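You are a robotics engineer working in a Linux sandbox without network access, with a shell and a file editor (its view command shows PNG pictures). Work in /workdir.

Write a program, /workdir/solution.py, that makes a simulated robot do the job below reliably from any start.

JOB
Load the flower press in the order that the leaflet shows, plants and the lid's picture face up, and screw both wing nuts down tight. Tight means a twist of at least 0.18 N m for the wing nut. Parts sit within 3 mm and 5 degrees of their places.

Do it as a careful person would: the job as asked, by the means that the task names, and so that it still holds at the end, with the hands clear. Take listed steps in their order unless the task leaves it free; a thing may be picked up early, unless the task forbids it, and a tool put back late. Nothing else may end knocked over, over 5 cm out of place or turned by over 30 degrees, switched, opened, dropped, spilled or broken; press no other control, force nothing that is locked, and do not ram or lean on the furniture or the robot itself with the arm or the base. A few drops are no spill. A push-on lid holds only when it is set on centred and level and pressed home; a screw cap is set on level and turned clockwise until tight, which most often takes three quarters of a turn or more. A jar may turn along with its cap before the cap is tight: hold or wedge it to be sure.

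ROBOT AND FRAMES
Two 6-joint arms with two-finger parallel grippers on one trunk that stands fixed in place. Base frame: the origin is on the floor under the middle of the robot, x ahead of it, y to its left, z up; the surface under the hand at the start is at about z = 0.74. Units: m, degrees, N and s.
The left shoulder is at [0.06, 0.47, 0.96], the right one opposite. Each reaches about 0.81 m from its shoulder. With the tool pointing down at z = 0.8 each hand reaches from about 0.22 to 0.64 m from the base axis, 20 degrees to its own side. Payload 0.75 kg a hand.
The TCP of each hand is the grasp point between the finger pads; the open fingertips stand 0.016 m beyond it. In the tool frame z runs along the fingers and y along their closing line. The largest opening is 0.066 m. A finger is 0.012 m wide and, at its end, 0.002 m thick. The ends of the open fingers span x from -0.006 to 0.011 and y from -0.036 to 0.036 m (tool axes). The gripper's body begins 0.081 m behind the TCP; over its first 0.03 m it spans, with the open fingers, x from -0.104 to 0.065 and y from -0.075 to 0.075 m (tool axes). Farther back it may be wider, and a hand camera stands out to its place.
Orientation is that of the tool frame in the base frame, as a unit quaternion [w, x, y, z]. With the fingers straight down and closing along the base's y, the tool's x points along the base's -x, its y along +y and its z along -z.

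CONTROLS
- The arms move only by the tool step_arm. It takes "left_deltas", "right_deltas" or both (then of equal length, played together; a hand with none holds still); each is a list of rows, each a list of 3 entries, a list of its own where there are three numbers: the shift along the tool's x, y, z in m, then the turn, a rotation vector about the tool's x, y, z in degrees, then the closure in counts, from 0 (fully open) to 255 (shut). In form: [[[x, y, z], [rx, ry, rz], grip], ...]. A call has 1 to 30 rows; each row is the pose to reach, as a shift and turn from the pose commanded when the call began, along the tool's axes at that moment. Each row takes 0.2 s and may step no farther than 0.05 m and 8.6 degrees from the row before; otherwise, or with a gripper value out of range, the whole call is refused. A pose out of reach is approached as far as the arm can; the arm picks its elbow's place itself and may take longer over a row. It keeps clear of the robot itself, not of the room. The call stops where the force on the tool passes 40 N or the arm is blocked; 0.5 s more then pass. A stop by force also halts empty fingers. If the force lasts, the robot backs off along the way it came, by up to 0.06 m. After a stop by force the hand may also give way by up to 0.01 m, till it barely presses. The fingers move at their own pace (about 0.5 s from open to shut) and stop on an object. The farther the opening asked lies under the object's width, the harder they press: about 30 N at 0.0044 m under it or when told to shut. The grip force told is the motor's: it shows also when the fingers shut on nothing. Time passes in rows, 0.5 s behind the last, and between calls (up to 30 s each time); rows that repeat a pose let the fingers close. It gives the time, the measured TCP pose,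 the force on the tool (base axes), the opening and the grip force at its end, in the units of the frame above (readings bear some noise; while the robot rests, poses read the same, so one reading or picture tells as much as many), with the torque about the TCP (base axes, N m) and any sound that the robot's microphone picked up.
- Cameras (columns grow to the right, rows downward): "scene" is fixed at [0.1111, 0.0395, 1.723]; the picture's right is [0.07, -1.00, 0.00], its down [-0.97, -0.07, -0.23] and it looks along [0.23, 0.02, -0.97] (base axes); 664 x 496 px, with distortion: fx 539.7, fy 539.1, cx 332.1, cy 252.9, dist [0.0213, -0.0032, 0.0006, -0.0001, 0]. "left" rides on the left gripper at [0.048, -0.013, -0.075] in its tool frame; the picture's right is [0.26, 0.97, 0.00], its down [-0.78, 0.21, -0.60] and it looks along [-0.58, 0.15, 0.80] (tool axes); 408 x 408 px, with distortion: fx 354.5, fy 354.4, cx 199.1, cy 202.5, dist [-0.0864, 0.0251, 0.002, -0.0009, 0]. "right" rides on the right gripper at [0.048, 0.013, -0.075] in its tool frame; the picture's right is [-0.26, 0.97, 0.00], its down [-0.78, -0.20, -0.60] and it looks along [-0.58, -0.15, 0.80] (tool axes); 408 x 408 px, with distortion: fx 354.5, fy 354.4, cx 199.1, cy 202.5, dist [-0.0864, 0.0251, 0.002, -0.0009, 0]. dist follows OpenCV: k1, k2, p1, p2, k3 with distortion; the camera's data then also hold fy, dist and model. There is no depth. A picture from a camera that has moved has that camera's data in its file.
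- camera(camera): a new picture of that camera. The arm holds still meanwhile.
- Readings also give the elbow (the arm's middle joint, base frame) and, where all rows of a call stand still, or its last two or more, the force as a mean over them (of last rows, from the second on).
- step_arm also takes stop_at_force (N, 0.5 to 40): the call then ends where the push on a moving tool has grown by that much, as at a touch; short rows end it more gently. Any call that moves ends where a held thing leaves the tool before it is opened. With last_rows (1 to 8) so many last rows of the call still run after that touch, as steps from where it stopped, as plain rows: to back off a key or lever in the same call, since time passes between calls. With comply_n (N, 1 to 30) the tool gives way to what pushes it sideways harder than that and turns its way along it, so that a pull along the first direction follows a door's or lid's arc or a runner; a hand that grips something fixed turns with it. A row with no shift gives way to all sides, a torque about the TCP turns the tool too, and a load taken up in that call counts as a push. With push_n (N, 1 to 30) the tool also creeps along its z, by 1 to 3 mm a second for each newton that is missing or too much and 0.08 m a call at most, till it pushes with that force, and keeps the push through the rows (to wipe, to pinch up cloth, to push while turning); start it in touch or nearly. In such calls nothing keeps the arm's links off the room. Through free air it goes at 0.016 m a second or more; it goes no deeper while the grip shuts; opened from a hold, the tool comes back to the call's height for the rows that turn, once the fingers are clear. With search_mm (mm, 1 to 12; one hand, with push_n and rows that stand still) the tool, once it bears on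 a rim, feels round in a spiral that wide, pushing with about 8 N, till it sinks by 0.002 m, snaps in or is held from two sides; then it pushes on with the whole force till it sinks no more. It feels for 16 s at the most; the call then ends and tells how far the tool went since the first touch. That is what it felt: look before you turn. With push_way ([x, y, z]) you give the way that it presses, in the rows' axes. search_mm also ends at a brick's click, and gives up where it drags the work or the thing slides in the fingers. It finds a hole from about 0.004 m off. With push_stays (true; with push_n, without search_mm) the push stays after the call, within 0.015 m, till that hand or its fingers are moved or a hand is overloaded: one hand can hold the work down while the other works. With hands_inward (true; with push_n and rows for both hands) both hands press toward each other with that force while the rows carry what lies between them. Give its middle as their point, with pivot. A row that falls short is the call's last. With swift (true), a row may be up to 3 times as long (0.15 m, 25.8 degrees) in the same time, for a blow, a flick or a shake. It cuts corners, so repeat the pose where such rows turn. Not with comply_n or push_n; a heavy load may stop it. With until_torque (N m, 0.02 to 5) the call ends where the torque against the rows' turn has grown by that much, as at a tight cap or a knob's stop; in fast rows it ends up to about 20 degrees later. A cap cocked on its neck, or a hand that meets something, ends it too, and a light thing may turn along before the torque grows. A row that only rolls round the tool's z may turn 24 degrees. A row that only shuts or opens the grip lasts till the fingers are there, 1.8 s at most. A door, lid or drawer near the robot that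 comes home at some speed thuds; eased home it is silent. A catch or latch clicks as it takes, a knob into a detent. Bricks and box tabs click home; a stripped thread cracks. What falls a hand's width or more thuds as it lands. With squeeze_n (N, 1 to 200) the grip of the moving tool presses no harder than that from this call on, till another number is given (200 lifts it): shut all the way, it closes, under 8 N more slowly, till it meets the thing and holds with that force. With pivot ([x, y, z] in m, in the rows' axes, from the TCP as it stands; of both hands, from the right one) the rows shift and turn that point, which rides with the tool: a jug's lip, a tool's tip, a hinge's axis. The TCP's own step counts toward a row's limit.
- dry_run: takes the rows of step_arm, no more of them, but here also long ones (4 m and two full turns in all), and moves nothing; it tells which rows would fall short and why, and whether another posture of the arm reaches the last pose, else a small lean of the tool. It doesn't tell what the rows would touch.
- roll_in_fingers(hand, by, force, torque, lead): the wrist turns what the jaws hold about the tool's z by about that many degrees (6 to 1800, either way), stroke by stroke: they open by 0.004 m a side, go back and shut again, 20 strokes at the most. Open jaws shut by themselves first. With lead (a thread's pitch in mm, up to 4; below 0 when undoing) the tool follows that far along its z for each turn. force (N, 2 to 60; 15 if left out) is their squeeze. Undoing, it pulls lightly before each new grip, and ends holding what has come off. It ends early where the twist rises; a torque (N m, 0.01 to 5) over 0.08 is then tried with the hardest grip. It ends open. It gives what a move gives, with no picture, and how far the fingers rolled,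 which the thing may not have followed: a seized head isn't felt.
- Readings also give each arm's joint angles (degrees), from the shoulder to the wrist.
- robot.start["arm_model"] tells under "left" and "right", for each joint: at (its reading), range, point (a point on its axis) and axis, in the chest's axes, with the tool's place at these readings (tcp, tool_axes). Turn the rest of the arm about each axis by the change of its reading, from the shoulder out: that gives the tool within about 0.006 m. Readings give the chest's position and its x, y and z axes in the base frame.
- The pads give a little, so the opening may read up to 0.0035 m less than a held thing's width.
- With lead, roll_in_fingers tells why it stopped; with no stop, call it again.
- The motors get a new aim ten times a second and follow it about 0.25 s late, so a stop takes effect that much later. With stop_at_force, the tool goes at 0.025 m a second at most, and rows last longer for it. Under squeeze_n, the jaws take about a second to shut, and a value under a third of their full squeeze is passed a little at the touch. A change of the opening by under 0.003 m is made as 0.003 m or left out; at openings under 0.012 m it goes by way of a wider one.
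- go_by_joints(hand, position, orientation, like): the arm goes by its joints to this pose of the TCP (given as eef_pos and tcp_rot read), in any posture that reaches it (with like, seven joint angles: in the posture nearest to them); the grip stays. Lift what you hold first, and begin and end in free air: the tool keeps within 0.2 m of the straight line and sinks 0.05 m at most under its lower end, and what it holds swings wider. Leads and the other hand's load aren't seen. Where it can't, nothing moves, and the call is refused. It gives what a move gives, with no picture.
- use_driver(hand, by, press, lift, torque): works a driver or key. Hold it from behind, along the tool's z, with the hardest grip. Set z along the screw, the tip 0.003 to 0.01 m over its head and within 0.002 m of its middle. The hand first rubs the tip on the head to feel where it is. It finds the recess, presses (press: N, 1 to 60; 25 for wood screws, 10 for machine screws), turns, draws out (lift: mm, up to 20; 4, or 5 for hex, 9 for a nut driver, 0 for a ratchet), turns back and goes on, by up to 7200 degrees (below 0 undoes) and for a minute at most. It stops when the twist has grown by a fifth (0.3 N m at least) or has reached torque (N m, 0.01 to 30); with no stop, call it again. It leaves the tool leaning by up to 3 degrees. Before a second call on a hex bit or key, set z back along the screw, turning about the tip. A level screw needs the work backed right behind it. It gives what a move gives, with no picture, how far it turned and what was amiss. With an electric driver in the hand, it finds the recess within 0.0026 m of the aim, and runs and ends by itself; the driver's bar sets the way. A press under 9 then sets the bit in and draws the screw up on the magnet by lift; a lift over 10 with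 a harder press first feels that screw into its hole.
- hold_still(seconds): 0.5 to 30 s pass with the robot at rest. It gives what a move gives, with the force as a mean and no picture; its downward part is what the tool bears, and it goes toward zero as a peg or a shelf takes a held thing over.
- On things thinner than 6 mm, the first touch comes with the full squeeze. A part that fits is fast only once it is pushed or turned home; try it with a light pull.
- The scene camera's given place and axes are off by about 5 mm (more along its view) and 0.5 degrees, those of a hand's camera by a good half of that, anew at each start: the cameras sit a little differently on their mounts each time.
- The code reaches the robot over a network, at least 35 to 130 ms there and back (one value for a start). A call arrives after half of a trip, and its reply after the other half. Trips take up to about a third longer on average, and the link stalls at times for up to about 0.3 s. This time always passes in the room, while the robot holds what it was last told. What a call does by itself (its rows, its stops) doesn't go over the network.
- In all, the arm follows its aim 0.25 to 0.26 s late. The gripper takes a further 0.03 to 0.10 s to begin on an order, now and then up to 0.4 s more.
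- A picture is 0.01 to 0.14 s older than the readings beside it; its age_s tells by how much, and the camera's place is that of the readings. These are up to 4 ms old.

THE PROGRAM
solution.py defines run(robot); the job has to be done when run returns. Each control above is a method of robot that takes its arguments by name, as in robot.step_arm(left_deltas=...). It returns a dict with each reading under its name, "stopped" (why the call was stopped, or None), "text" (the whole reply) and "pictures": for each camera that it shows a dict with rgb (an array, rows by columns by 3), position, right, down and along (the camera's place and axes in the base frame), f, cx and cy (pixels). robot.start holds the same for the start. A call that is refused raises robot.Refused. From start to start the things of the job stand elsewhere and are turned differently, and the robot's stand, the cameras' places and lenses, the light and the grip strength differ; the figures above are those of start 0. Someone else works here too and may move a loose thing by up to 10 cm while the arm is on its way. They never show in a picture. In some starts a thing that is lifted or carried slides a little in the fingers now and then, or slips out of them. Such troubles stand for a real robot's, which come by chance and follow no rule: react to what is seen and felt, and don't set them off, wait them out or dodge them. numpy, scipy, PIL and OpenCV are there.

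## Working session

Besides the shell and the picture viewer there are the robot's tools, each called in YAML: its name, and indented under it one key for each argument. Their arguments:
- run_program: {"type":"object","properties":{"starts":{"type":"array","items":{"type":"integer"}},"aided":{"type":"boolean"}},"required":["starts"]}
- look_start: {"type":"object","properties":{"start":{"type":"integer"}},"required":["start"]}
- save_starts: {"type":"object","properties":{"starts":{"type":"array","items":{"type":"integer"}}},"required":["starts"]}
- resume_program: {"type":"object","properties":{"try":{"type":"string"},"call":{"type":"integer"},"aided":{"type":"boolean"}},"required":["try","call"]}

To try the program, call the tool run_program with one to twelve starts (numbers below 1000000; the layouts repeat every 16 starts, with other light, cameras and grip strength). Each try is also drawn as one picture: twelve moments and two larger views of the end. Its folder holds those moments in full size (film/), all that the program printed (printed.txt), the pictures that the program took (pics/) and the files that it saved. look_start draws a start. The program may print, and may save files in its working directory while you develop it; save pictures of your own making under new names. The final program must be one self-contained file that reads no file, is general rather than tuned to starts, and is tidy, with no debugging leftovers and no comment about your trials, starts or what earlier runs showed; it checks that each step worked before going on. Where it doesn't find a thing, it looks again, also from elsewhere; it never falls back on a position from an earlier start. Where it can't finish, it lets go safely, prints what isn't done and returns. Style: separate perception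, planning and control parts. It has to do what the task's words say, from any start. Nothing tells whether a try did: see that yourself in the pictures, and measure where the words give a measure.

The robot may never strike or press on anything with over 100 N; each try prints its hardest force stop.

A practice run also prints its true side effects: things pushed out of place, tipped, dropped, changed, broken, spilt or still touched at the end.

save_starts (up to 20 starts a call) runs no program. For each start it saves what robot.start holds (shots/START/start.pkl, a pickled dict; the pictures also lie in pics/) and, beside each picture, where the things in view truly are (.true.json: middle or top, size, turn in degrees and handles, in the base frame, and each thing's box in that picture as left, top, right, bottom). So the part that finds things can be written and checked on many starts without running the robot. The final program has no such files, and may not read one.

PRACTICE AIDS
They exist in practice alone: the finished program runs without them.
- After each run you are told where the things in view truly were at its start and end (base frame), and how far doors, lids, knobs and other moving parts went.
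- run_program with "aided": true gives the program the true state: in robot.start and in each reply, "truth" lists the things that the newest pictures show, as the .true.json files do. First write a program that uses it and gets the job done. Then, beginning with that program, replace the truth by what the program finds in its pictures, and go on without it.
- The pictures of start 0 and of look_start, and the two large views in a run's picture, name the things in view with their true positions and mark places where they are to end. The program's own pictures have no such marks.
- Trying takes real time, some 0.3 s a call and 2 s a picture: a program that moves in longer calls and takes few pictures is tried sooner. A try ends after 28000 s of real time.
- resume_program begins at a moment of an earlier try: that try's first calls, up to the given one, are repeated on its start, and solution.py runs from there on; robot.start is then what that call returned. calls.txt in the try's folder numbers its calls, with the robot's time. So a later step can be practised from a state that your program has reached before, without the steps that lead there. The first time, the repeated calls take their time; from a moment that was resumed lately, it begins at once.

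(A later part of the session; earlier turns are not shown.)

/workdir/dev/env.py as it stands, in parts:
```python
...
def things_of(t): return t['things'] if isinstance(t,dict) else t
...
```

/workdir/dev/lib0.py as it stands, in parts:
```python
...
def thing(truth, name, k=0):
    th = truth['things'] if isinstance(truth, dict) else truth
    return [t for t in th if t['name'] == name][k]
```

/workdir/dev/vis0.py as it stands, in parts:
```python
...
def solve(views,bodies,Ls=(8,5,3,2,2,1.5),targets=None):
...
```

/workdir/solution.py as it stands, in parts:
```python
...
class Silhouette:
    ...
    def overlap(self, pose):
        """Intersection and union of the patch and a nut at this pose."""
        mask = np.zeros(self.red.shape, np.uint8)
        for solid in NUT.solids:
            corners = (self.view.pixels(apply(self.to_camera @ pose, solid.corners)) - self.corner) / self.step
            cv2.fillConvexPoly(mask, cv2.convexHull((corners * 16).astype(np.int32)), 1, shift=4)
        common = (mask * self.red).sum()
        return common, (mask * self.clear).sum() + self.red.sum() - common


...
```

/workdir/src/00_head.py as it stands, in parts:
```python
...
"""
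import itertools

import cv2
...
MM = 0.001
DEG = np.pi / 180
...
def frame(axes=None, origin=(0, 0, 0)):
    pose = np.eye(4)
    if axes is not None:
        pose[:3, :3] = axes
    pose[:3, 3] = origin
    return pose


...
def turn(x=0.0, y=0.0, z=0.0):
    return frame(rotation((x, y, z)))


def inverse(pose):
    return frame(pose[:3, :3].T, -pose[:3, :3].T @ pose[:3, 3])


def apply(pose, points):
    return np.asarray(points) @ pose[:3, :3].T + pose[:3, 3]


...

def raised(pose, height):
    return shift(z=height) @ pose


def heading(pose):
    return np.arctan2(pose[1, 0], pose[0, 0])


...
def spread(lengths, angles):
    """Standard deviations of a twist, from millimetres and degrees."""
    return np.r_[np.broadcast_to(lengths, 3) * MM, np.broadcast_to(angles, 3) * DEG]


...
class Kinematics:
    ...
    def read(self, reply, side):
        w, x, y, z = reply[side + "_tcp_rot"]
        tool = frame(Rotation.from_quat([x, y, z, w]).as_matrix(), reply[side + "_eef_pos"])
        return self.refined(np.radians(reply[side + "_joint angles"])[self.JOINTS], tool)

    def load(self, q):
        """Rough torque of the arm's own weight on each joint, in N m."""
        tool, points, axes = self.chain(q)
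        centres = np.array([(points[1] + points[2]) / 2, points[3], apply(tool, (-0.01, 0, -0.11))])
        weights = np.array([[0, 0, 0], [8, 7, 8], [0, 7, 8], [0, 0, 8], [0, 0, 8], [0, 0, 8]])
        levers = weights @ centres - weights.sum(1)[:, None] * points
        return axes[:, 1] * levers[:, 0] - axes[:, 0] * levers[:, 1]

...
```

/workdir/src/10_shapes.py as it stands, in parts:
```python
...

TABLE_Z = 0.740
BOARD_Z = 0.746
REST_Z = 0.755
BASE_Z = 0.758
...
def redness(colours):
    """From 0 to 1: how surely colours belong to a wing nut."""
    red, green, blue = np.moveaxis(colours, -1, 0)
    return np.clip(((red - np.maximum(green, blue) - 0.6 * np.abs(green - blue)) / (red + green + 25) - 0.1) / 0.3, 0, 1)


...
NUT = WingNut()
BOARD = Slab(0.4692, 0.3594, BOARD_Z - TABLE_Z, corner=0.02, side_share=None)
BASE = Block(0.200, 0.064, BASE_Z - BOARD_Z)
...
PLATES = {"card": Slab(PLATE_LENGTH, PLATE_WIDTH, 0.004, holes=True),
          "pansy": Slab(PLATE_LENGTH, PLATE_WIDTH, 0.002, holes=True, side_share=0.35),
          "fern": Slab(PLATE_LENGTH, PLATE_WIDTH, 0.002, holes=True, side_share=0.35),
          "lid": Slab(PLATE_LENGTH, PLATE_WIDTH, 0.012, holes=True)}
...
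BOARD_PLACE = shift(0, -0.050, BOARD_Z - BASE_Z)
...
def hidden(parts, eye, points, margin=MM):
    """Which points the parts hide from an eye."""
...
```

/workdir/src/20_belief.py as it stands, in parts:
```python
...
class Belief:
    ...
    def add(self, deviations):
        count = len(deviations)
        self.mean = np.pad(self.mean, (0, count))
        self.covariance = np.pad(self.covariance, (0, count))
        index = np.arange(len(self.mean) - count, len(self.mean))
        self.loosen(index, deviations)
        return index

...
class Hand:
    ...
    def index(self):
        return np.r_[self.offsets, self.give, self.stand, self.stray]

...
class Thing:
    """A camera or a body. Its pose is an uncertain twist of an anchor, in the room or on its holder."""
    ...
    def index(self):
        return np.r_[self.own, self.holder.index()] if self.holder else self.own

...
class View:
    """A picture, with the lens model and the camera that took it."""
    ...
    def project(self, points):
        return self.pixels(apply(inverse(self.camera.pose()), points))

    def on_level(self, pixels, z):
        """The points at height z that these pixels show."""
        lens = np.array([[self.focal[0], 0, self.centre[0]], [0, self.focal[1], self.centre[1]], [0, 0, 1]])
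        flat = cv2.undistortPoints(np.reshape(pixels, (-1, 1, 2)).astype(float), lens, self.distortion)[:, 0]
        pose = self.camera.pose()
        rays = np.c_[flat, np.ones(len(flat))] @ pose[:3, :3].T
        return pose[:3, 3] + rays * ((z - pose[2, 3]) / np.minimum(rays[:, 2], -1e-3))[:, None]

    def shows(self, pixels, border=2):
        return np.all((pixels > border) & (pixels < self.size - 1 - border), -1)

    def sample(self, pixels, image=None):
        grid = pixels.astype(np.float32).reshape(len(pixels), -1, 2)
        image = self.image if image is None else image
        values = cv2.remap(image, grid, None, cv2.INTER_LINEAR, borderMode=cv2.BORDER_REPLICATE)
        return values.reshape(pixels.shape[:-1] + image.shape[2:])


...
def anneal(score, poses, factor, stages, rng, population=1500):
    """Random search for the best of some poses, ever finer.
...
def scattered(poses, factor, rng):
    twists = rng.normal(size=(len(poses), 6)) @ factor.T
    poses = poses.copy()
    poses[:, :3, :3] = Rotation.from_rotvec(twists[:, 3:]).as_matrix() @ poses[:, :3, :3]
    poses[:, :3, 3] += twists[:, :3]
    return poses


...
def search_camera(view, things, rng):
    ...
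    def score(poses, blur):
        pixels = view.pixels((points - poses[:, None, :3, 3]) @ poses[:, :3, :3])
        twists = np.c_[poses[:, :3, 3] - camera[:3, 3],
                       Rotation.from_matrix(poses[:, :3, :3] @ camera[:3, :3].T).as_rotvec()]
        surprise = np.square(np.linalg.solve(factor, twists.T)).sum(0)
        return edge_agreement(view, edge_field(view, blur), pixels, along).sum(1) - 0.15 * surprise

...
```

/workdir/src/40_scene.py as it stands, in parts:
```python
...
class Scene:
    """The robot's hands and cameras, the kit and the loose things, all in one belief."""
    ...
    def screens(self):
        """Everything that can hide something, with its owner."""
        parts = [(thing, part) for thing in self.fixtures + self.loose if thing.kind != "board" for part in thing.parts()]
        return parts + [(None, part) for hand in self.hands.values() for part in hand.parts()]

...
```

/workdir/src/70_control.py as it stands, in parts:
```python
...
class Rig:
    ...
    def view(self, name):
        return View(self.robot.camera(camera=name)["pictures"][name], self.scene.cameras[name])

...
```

```bash
cd /workdir; cat > src/30_find.py <<'E'


# ======================================================================================================
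# Perception II: finding things anywhere in pictures
# ======================================================================================================

# A colour is log(red / green), log(blue / green) and log(brightness), against the board's; then its tolerances
PALETTE = {"board": ((0, 0, 0), (0.06, 0.06, 0.4)),
           "table": ((-0.16, -0.28, 0.45), (0.06, 0.08, 0.35)),
           "wood": ((0.32, -0.63, 0.22), (0.08, 0.16, 0.33)),
           "white": ((0.04, -0.18, 0.95), (0.09, 0.15, 0.33)),
           "leaf": ((-0.23, -0.56, 0.42), (0.14, 0.22, 0.4)),
           "teal": ((-0.30, -0.21, 0.58), (0.11, 0.08, 0.38)),
           "petal": ((0.6, 0.6, 0.1), (0.45, 0.45, 0.55))}
USUAL_BOARD_COLOUR = np.array([-0.02, 0.08, 4.33])
RED = len(PALETTE)


def grid(x, y, step, z=0.0):
    """Points over a level oblong, in rows along y and columns along x."""
    columns, rows = np.meshgrid(np.arange(x[0], x[1] + step / 2, step), np.arange(y[0], y[1] + step / 2, step))
    return np.dstack([columns, rows, np.full(rows.shape, z)])


class Pattern:
    """Patches of points in a thing's frame, each with a colour and how much that colour there speaks for the thing."""

    def __init__(self, *patches):
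        self.points = np.vstack([points for points, _, _ in patches])
        self.colours = np.concatenate([np.full(len(p), list(PALETTE).index(colour)) for p, colour, _ in patches])
        self.weights = np.concatenate([np.full(len(p), weight / len(p)) for p, _, weight in patches])


def beside(shape, distance, every=2):
    """Points at a distance outside a slab's rim."""
    return (shape.points + distance * shape.normals)[shape.edge < 4][::every]


def plate_pattern(kind):
    shape = PLATES.get(kind, BASE)
    points = np.r_[grid((-0.063, 0.063), (-0.014, 0.014), 0.007).reshape(-1, 3), beside(shape, -0.004)]
    x, y = points[:, :2].T / MM
    if kind == "fern":
        outside = np.maximum(np.abs(y) - 19 * (65 - x) / 120, -55 - x)
    else:
        outside = np.min([np.hypot(x - flower, y) for flower in (-42, 0, 42)], 0) - 17
    ground, figure = {"pansy": ("white", "petal"), "fern": ("white", "leaf"), "lid": ("teal", "white")}.get(
        kind, ("wood", "wood"))
    return Pattern((points[outside > 4], ground, 0.6), (points[outside < -3], figure, 0.4),
                   (beside(shape, 0.005), ground, -0.4))


PATTERNS = {kind: plate_pattern(kind) for kind in list(PLATES) + ["base"]}
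PATTERNS["kit"] = Pattern((apply(BOARD_PLACE, beside(BOARD, -0.008, 1)), "board", 0.6),
                          (apply(BOARD_PLACE, beside(BOARD, 0.008, 1)), "board", -0.6),
                          (beside(BASE, -0.006), "wood", 0.4), (beside(BASE, 0.008), "wood", -0.3))


class Sight:
    """A picture from a place that is taken as known: how like each colour its pixels are, where nothing hides them."""

    def __init__(self, view, screens):
        camera = view.camera.pose()
        self.view, self.screens, self.to_camera = copy.copy(view), screens, inverse(camera)
        self.view.camera = Thing(view.camera.belief, camera)
        pixels = grid((2, view.size[0] - 2), (2, view.size[1] - 2), 4)[..., :2]
        ground = self.view.on_level(pixels, REST_Z)
        clear = ~hidden(screens, camera[:3, 3], ground, 4 * MM)
        self.clear = cv2.resize(np.float32(clear.reshape(pixels.shape[:2])), view.size.tolist())
        self.clear[[0, -1]] = self.clear[:, [0, -1]] = 0
        distances = np.linalg.norm(ground - camera[:3, 3], axis=1)
        smooth = cv2.GaussianBlur(view.image, (0, 0), 0.002 * view.focal[0] / np.percentile(distances, 25))
        red, green, blue = np.moveaxis(np.log(smooth + 8), -1, 0)
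        colours = np.dstack([red - green, blue - green, (red + green + blue) / 3])
        on_table = clear & (np.linalg.norm(ground[:, :2] - WORK_MIDDLE, axis=1) < 0.3)
        colours -= self._board_colour(view.sample(pixels, colours).reshape(-1, 3)[on_table])
        maps = [np.exp(-0.5 * np.square((colours - mean) / width).sum(2)) for mean, width in PALETTE.values()]
        self.maps = np.float32(np.dstack(maps + [redness(view.image)]) * self.clear[..., None])

    @staticmethod
    def _board_colour(colours):
        """The colour that this camera gives the board, judged from samples that are mostly of board and table."""
        means, widths = np.transpose([PALETTE["board"], PALETTE["table"]], (1, 0, 2))
        offsets, board = (colours[:, None] - means).reshape(-1, 3), USUAL_BOARD_COLOUR
        for slack in (2, 1.5, 1):
            weights = np.exp(-0.5 * np.square((offsets - board) / (slack * widths.mean(0))).sum(1))
            board = (weights @ offsets + 10 * board) / (weights.sum() + 10)
        return board


def likeness(sights, points, colours):
    """How like these colours the points look, on average over the sights that show them."""
    total, seen = 0, 0
    for sight in sights:
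        pixels = np.clip(sight.view.pixels(apply(sight.to_camera, points)) + 0.5, 0, sight.view.size - 1).astype(int)
        total = total + sight.maps[pixels[..., 1], pixels[..., 0], colours]
        seen = seen + sight.clear[pixels[..., 1], pixels[..., 0]]
    return total / np.maximum(seen, 1)


def rating(sights, pattern, poses):
    """From 0 to 1: how well a pattern agrees with the sights at each of the poses."""
    points = pattern.points @ poses[:, :3, :3].transpose(0, 2, 1) + poses[:, None, :3, 3]
    return likeness(sights, points, pattern.colours) @ pattern.weights


def scan(sights, pattern, area, yaws, count):
    """The level poses over a grid of points at which a pattern agrees best with the sights, well apart."""
    step = area[0, 1, 0] - area[0, 0, 0]
    charts = {colour: np.float32(likeness(sights, area, colour)) for colour in set(pattern.colours)}
    reach = int(np.linalg.norm(pattern.points, axis=1).max() / step) + 1
    responses = []
    for yaw in yaws:
        columns, rows = np.rint(apply(turn(z=yaw), pattern.points)[:, :2] / step).astype(int).T + reach
        kernels = np.zeros((len(PALETTE), 2 * reach + 1, 2 * reach + 1), np.float32)
        np.add.at(kernels, (pattern.colours, rows, columns), pattern.weights)
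        responses.append(sum(cv2.filter2D(chart, -1, kernels[colour], borderType=cv2.BORDER_CONSTANT)
                             for colour, chart in charts.items()))
    response, best_yaw, poses = np.max(responses, 0), np.argmax(responses, 0), []
    for _ in range(count):
        cell = np.unravel_index(response.argmax(), response.shape)
        poses.append(frame(origin=area[cell]) @ turn(z=yaws[best_yaw[cell]]))
        response[np.all(np.abs(apply(inverse(poses[-1]), area)[..., :2]) < (0.11, 0.04), -1)] = -1
    return poses


def seek(sights, pattern, pose, deviations, rng):
    """The pose near a given one at which a pattern agrees best with the sights, and how well it does."""
    def score(poses, _):
        surprise = np.square(twists_from(pose, poses) / (deviations + 1e-9)).sum(1)
        return rating(sights, pattern, poses) - 0.002 * surprise

    stages = ((0, 25, 0.5), (0, 15, 0.3), (0, 10, 0.2), (0, 6, 0.1), (0, 4, 0.05), (0, 1, 0))
    factor = np.diag(deviations)
    return anneal(score, scattered(np.tile(pose, (1200, 1, 1)), factor, rng), factor, stages, rng, population=400)


def red_spots(sights, area):
    """The middles of the red patches over a grid of points that are large enough for a nut, the largest first."""
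    chart = cv2.GaussianBlur(np.float32(likeness(sights, area, RED)), (0, 0), 0.007 / (area[0, 1, 0] - area[0, 0, 0]))
    spots = []
    while chart.max() > 0.12:
        near = np.linalg.norm(area - area[np.unravel_index(chart.argmax(), chart.shape)], axis=2) < 0.028
        spots.append(chart[near] @ area[near] / chart[near].sum())
        chart[near] = 0
    return spots


class Silhouette:
    """The red patch around a spot of one sight, to be compared with nut poses."""

    SIZE = 72

    def __init__(self, sight, spot):
        self.view, self.to_camera = sight.view, sight.to_camera
        self.step = self.view.focal[0] * 0.080 / max(apply(self.to_camera, spot)[2], 0.05) / self.SIZE
        self.corner = self.view.project(spot) - self.step * (self.SIZE - 1) / 2
        pixels = self.corner + self.step * grid((0, self.SIZE - 1), (0, self.SIZE - 1), 1)[..., :2]
        behind = hidden(sight.screens, inverse(self.to_camera)[:3, 3], self.view.on_level(pixels, spot[2]))
        self.clear = (self.view.shows(pixels) & ~behind.reshape(pixels.shape[:2])) * 1.0
        self.red = redness(self.view.sample(pixels)) * self.clear

    def overlap(self, pose):
        """Intersection and union of the patch and a nut at this pose."""
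        mask = np.zeros(self.red.shape, np.uint8)
        for solid in NUT.solids:
            corners = (self.view.pixels(apply(self.to_camera @ pose, solid.corners)) - self.corner) / self.step
            cv2.fillConvexPoly(mask, cv2.convexHull((corners * 16).astype(np.int32)), 1, shift=4)
        common = (mask * self.red).sum()
        return common, (mask * self.clear).sum() + self.red.sum() - common


def seek_nut(sights, poses, deviations, rng):
    """The pose of a nut, starting from some guesses, that best explains its red patches, and how well it does."""
    patches = [Silhouette(sight, apply(poses[0], NUT.middle)) for sight in sights]
    patches = [patch for patch in patches if patch.clear.any()]
    centred = frame(origin=-NUT.middle)

    def score(candidates, _):
        counts = np.array([np.sum([(0, 1)] + [p.overlap(pose @ centred) for p in patches], 0) for pose in candidates])
        return counts[:, 0] / counts[:, 1]

    stages = ((0, 20, 1.0), (0, 15, 0.7), (0, 10, 0.5), (0, 6, 0.3), (0, 4, 0.2), (0, 1, 0))
    pose, match = anneal(score, np.array(poses) @ inverse(centred), np.diag(deviations), stages, rng, population=240)
    return pose @ centred, match


def nut_attitudes(spot):
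    """The ways in which a nut can stand or lie with its middle at a spot."""
    attitudes = [(0, 0), (180, 0), (118, 0), (96, 11), (96, -11), (60, 0), (140, 0)]
    return [frame(origin=spot) @ turn(z=yaw * DEG) @ turn(x=tilt * DEG) @ turn(z=roll * DEG) @ frame(origin=-NUT.middle)
            for tilt, roll in attitudes for yaw in range(0, 360, 15)]
E
python3 - <<'E'
def sub(f,a,b):
    s=open(f).read();assert a in s,(f,a);open(f,'w').write(s.replace(a,b))
sub('src/00_head.py','import itertools\n','import copy\nimport itertools\n')
sub('src/00_head.py','''def raised(''','''def twists_from(pose, poses):
    return np.c_[poses[:, :3, 3] - pose[:3, 3], Rotation.from_matrix(poses[:, :3, :3] @ pose[:3, :3].T).as_rotvec()]


def raised(''')
sub('src/20_belief.py','''        twists = np.c_[poses[:, :3, 3] - camera[:3, 3],
                       Rotation.from_matrix(poses[:, :3, :3] @ camera[:3, :3].T).as_rotvec()]
        surprise = np.square(np.linalg.solve(factor, twists.T)).sum(0)''','''        surprise = np.square(np.linalg.solve(factor, twists_from(camera, poses).T)).sum(0)''')
sub('src/10_shapes.py','TABLE_Z = 0.740\n','WORK_MIDDLE = np.array([0.45, 0.1])\nTABLE_Z = 0.740\n')
E
cat > dev/q2.py <<'E'
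exec(open('/workdir/dev/env.py').read())
import json
for s in range(int(sys.argv[1]),60,2):
    st=pickle.load(open(f'/workdir/shots/{s}/start.pkl','rb'));T=things_of(json.load(open(f'/workdir/shots/{s}/pics/000_scene.true.json')))
    sc=Scene(st);t0=time.time();v=View(st['pictures']['scene'],sc.cameras['scene']);S=[Sight(v,[p for o,p in sc.screens()])]
    area=grid((.1,.9),(-.5,.7),.005,BASE_Z)
    P=scan(S,PATTERNS['kit'],area,np.radians(np.arange(-135,-44,3)),2);r2=rating(S,PATTERNS['kit'],np.array(P))
    K,r=seek(S,PATTERNS['kit'],P[0],spread((4,4,0),(0,0,1.5)),sc.rng)
    b=[t for t in T if t['name']=='flower press base'][0]
    print(s,(K[:2,3]-b['centre'][:2])/MM,'%.1f'%(heading(K)/DEG+90),'%.2f'%r,r2,'%.1fs'%(time.time()-t0))
E
export OMP_NUM_THREADS=1; (python3 dev/q2.py 0 > /tmp/a & python3 dev/q2.py 1 > /tmp/b; wait); paste /tmp/a /tmp/b
```

```text
0 [ 0.86 -4.06] 0.4 0.63 [0.62 0.32] 0.6s	1 [-10.43  -5.8 ] 0.4 0.47 [0.46 0.18] 0.6s
2 [ 4.45 -0.44] 0.4 0.59 [0.58 0.31] 0.5s	3 [-10.09  -9.7 ] -0.0 0.50 [0.49 0.23] 0.5s
4 [-7.15 -4.26] -0.2 0.60 [0.51 0.24] 0.4s	5 [0.83 8.53] 0.1 0.70 [0.68 0.32] 0.4s
6 [-1.61 -0.56] -1.2 0.72 [0.7  0.28] 0.5s	7 [-0.84 15.26] 0.4 0.57 [0.57 0.34] 0.5s
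8 [9.96 7.5 ] -0.1 0.40 [0.33 0.23] 0.4s	9 [1.19 2.48] 1.2 0.42 [0.42 0.25] 0.4s
10 [ 5.61 10.46] 0.7 0.53 [0.53 0.22] 0.4s	11 [-3.19 -4.42] -1.1 0.43 [0.41 0.23] 0.4s
12 [-3.21  2.05] 0.1 0.57 [0.49 0.23] 0.4s	13 [-3.69 19.13] -0.2 0.32 [0.31 0.2 ] 0.4s
14 [1.06 4.01] 0.4 0.38 [0.37 0.23] 0.5s	15 [ 6.86 -1.56] -1.3 0.65 [0.62 0.29] 0.5s
16 [8.45 8.67] 0.3 0.62 [0.6  0.32] 0.5s	17 [ -0.89 -13.37] -1.8 0.42 [0.4  0.23] 0.5s
18 [-7.49 -7.39] -0.2 0.28 [0.26 0.18] 0.5s	19 [-4.52  5.05] -0.3 0.25 [0.25 0.14] 0.5s
20 [-1.48 -2.13] 0.4 0.57 [0.55 0.19] 0.5s	21 [-1.82 -3.09] -0.0 0.28 [0.23 0.14] 0.5s
22 [ 1.54 -3.72] -0.3 0.49 [0.48 0.13] 0.4s	23 [ 4.51 -1.66] 0.2 0.50 [0.5  0.32] 0.4s
24 [-2.44 12.62] 0.0 0.44 [0.32 0.25] 0.4s	25 [-6.66  4.92] -0.7 0.34 [0.32 0.23] 0.4s
26 [3.1  4.28] -0.3 0.34 [0.3  0.26] 0.5s	27 [1.3  5.72] -1.4 0.41 [0.39 0.2 ] 0.5s
28 [-2.13  5.46] -0.3 0.58 [0.54 0.31] 0.4s	29 [ 89.94 108.09] 1.5 0.25 [0.23 0.23] 0.4s
30 [-2.18 -5.5 ] 0.3 0.67 [0.57 0.24] 0.4s	31 [-13.52   8.68] -0.3 0.70 [0.66 0.28] 0.4s
32 [-3.36 -5.54] 0.3 0.51 [0.49 0.29] 0.4s	33 [ 6.09 -0.94] 0.3 0.45 [0.44 0.21] 0.4s
34 [0.03 8.31] -0.4 0.37 [0.34 0.22] 0.4s	35 [8.86 2.37] 0.7 0.27 [0.26 0.17] 0.4s
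36 [ 1.96 -0.58] -1.4 0.81 [0.8  0.31] 0.4s	37 [4.53 3.84] -0.8 0.43 [0.41 0.23] 0.4s
38 [ 0.11 -1.57] -0.6 0.66 [0.65 0.28] 0.4s	39 [ 5.48 -6.07] -0.9 0.52 [0.49 0.32] 0.4s
40 [-2.84 -0.4 ] -0.2 0.65 [0.62 0.24] 0.4s	41 [0.43 5.33] -1.6 0.53 [0.51 0.3 ] 0.4s
42 [ 6.15 -1.36] -0.4 0.39 [0.37 0.22] 0.5s	43 [-0.34  3.6 ] -1.1 0.51 [0.49 0.25] 0.4s
44 [-2.19  8.79] -0.2 0.38 [0.31 0.18] 0.4s	45 [ 8.18 -5.84] -0.9 0.55 [0.52 0.27] 0.4s
46 [-3.18 -4.75] 0.6 0.76 [0.7  0.29] 0.4s	47 [-4.86 -5.53] 0.0 0.72 [0.72 0.3 ] 0.4s
48 [-5.99 -2.55] 0.2 0.57 [0.55 0.3 ] 0.4s	49 [-1.87 -5.99] -0.2 0.57 [0.55 0.14] 0.4s
50 [9.95 1.78] -0.4 0.37 [0.33 0.2 ] 0.4s	51 [-1.27 -3.2 ] 0.5 0.26 [0.24 0.16] 0.4s
52 [-12.4   7.5] 0.2 0.78 [0.68 0.25] 0.5s	53 [ 3.73 -8.67] 0.5 0.42 [0.41 0.28] 0.4s
54 [ 2.87 11.85] 0.1 0.55 [0.48 0.19] 0.5s	55 [-9.06  2.51] -0.4 0.53 [0.5  0.27] 0.4s
56 [1.49 5.32] -0.6 0.57 [0.5 0.3] 0.4s	57 [ 7.6  -4.45] -0.5 0.33 [0.32 0.17] 0.4s
58 [-8.18 -3.99] 0.1 0.54 [0.46 0.17] 0.4s	59 [  7.19 -10.4 ] -1.4 0.31 [0.25 0.24] 0.4s
```

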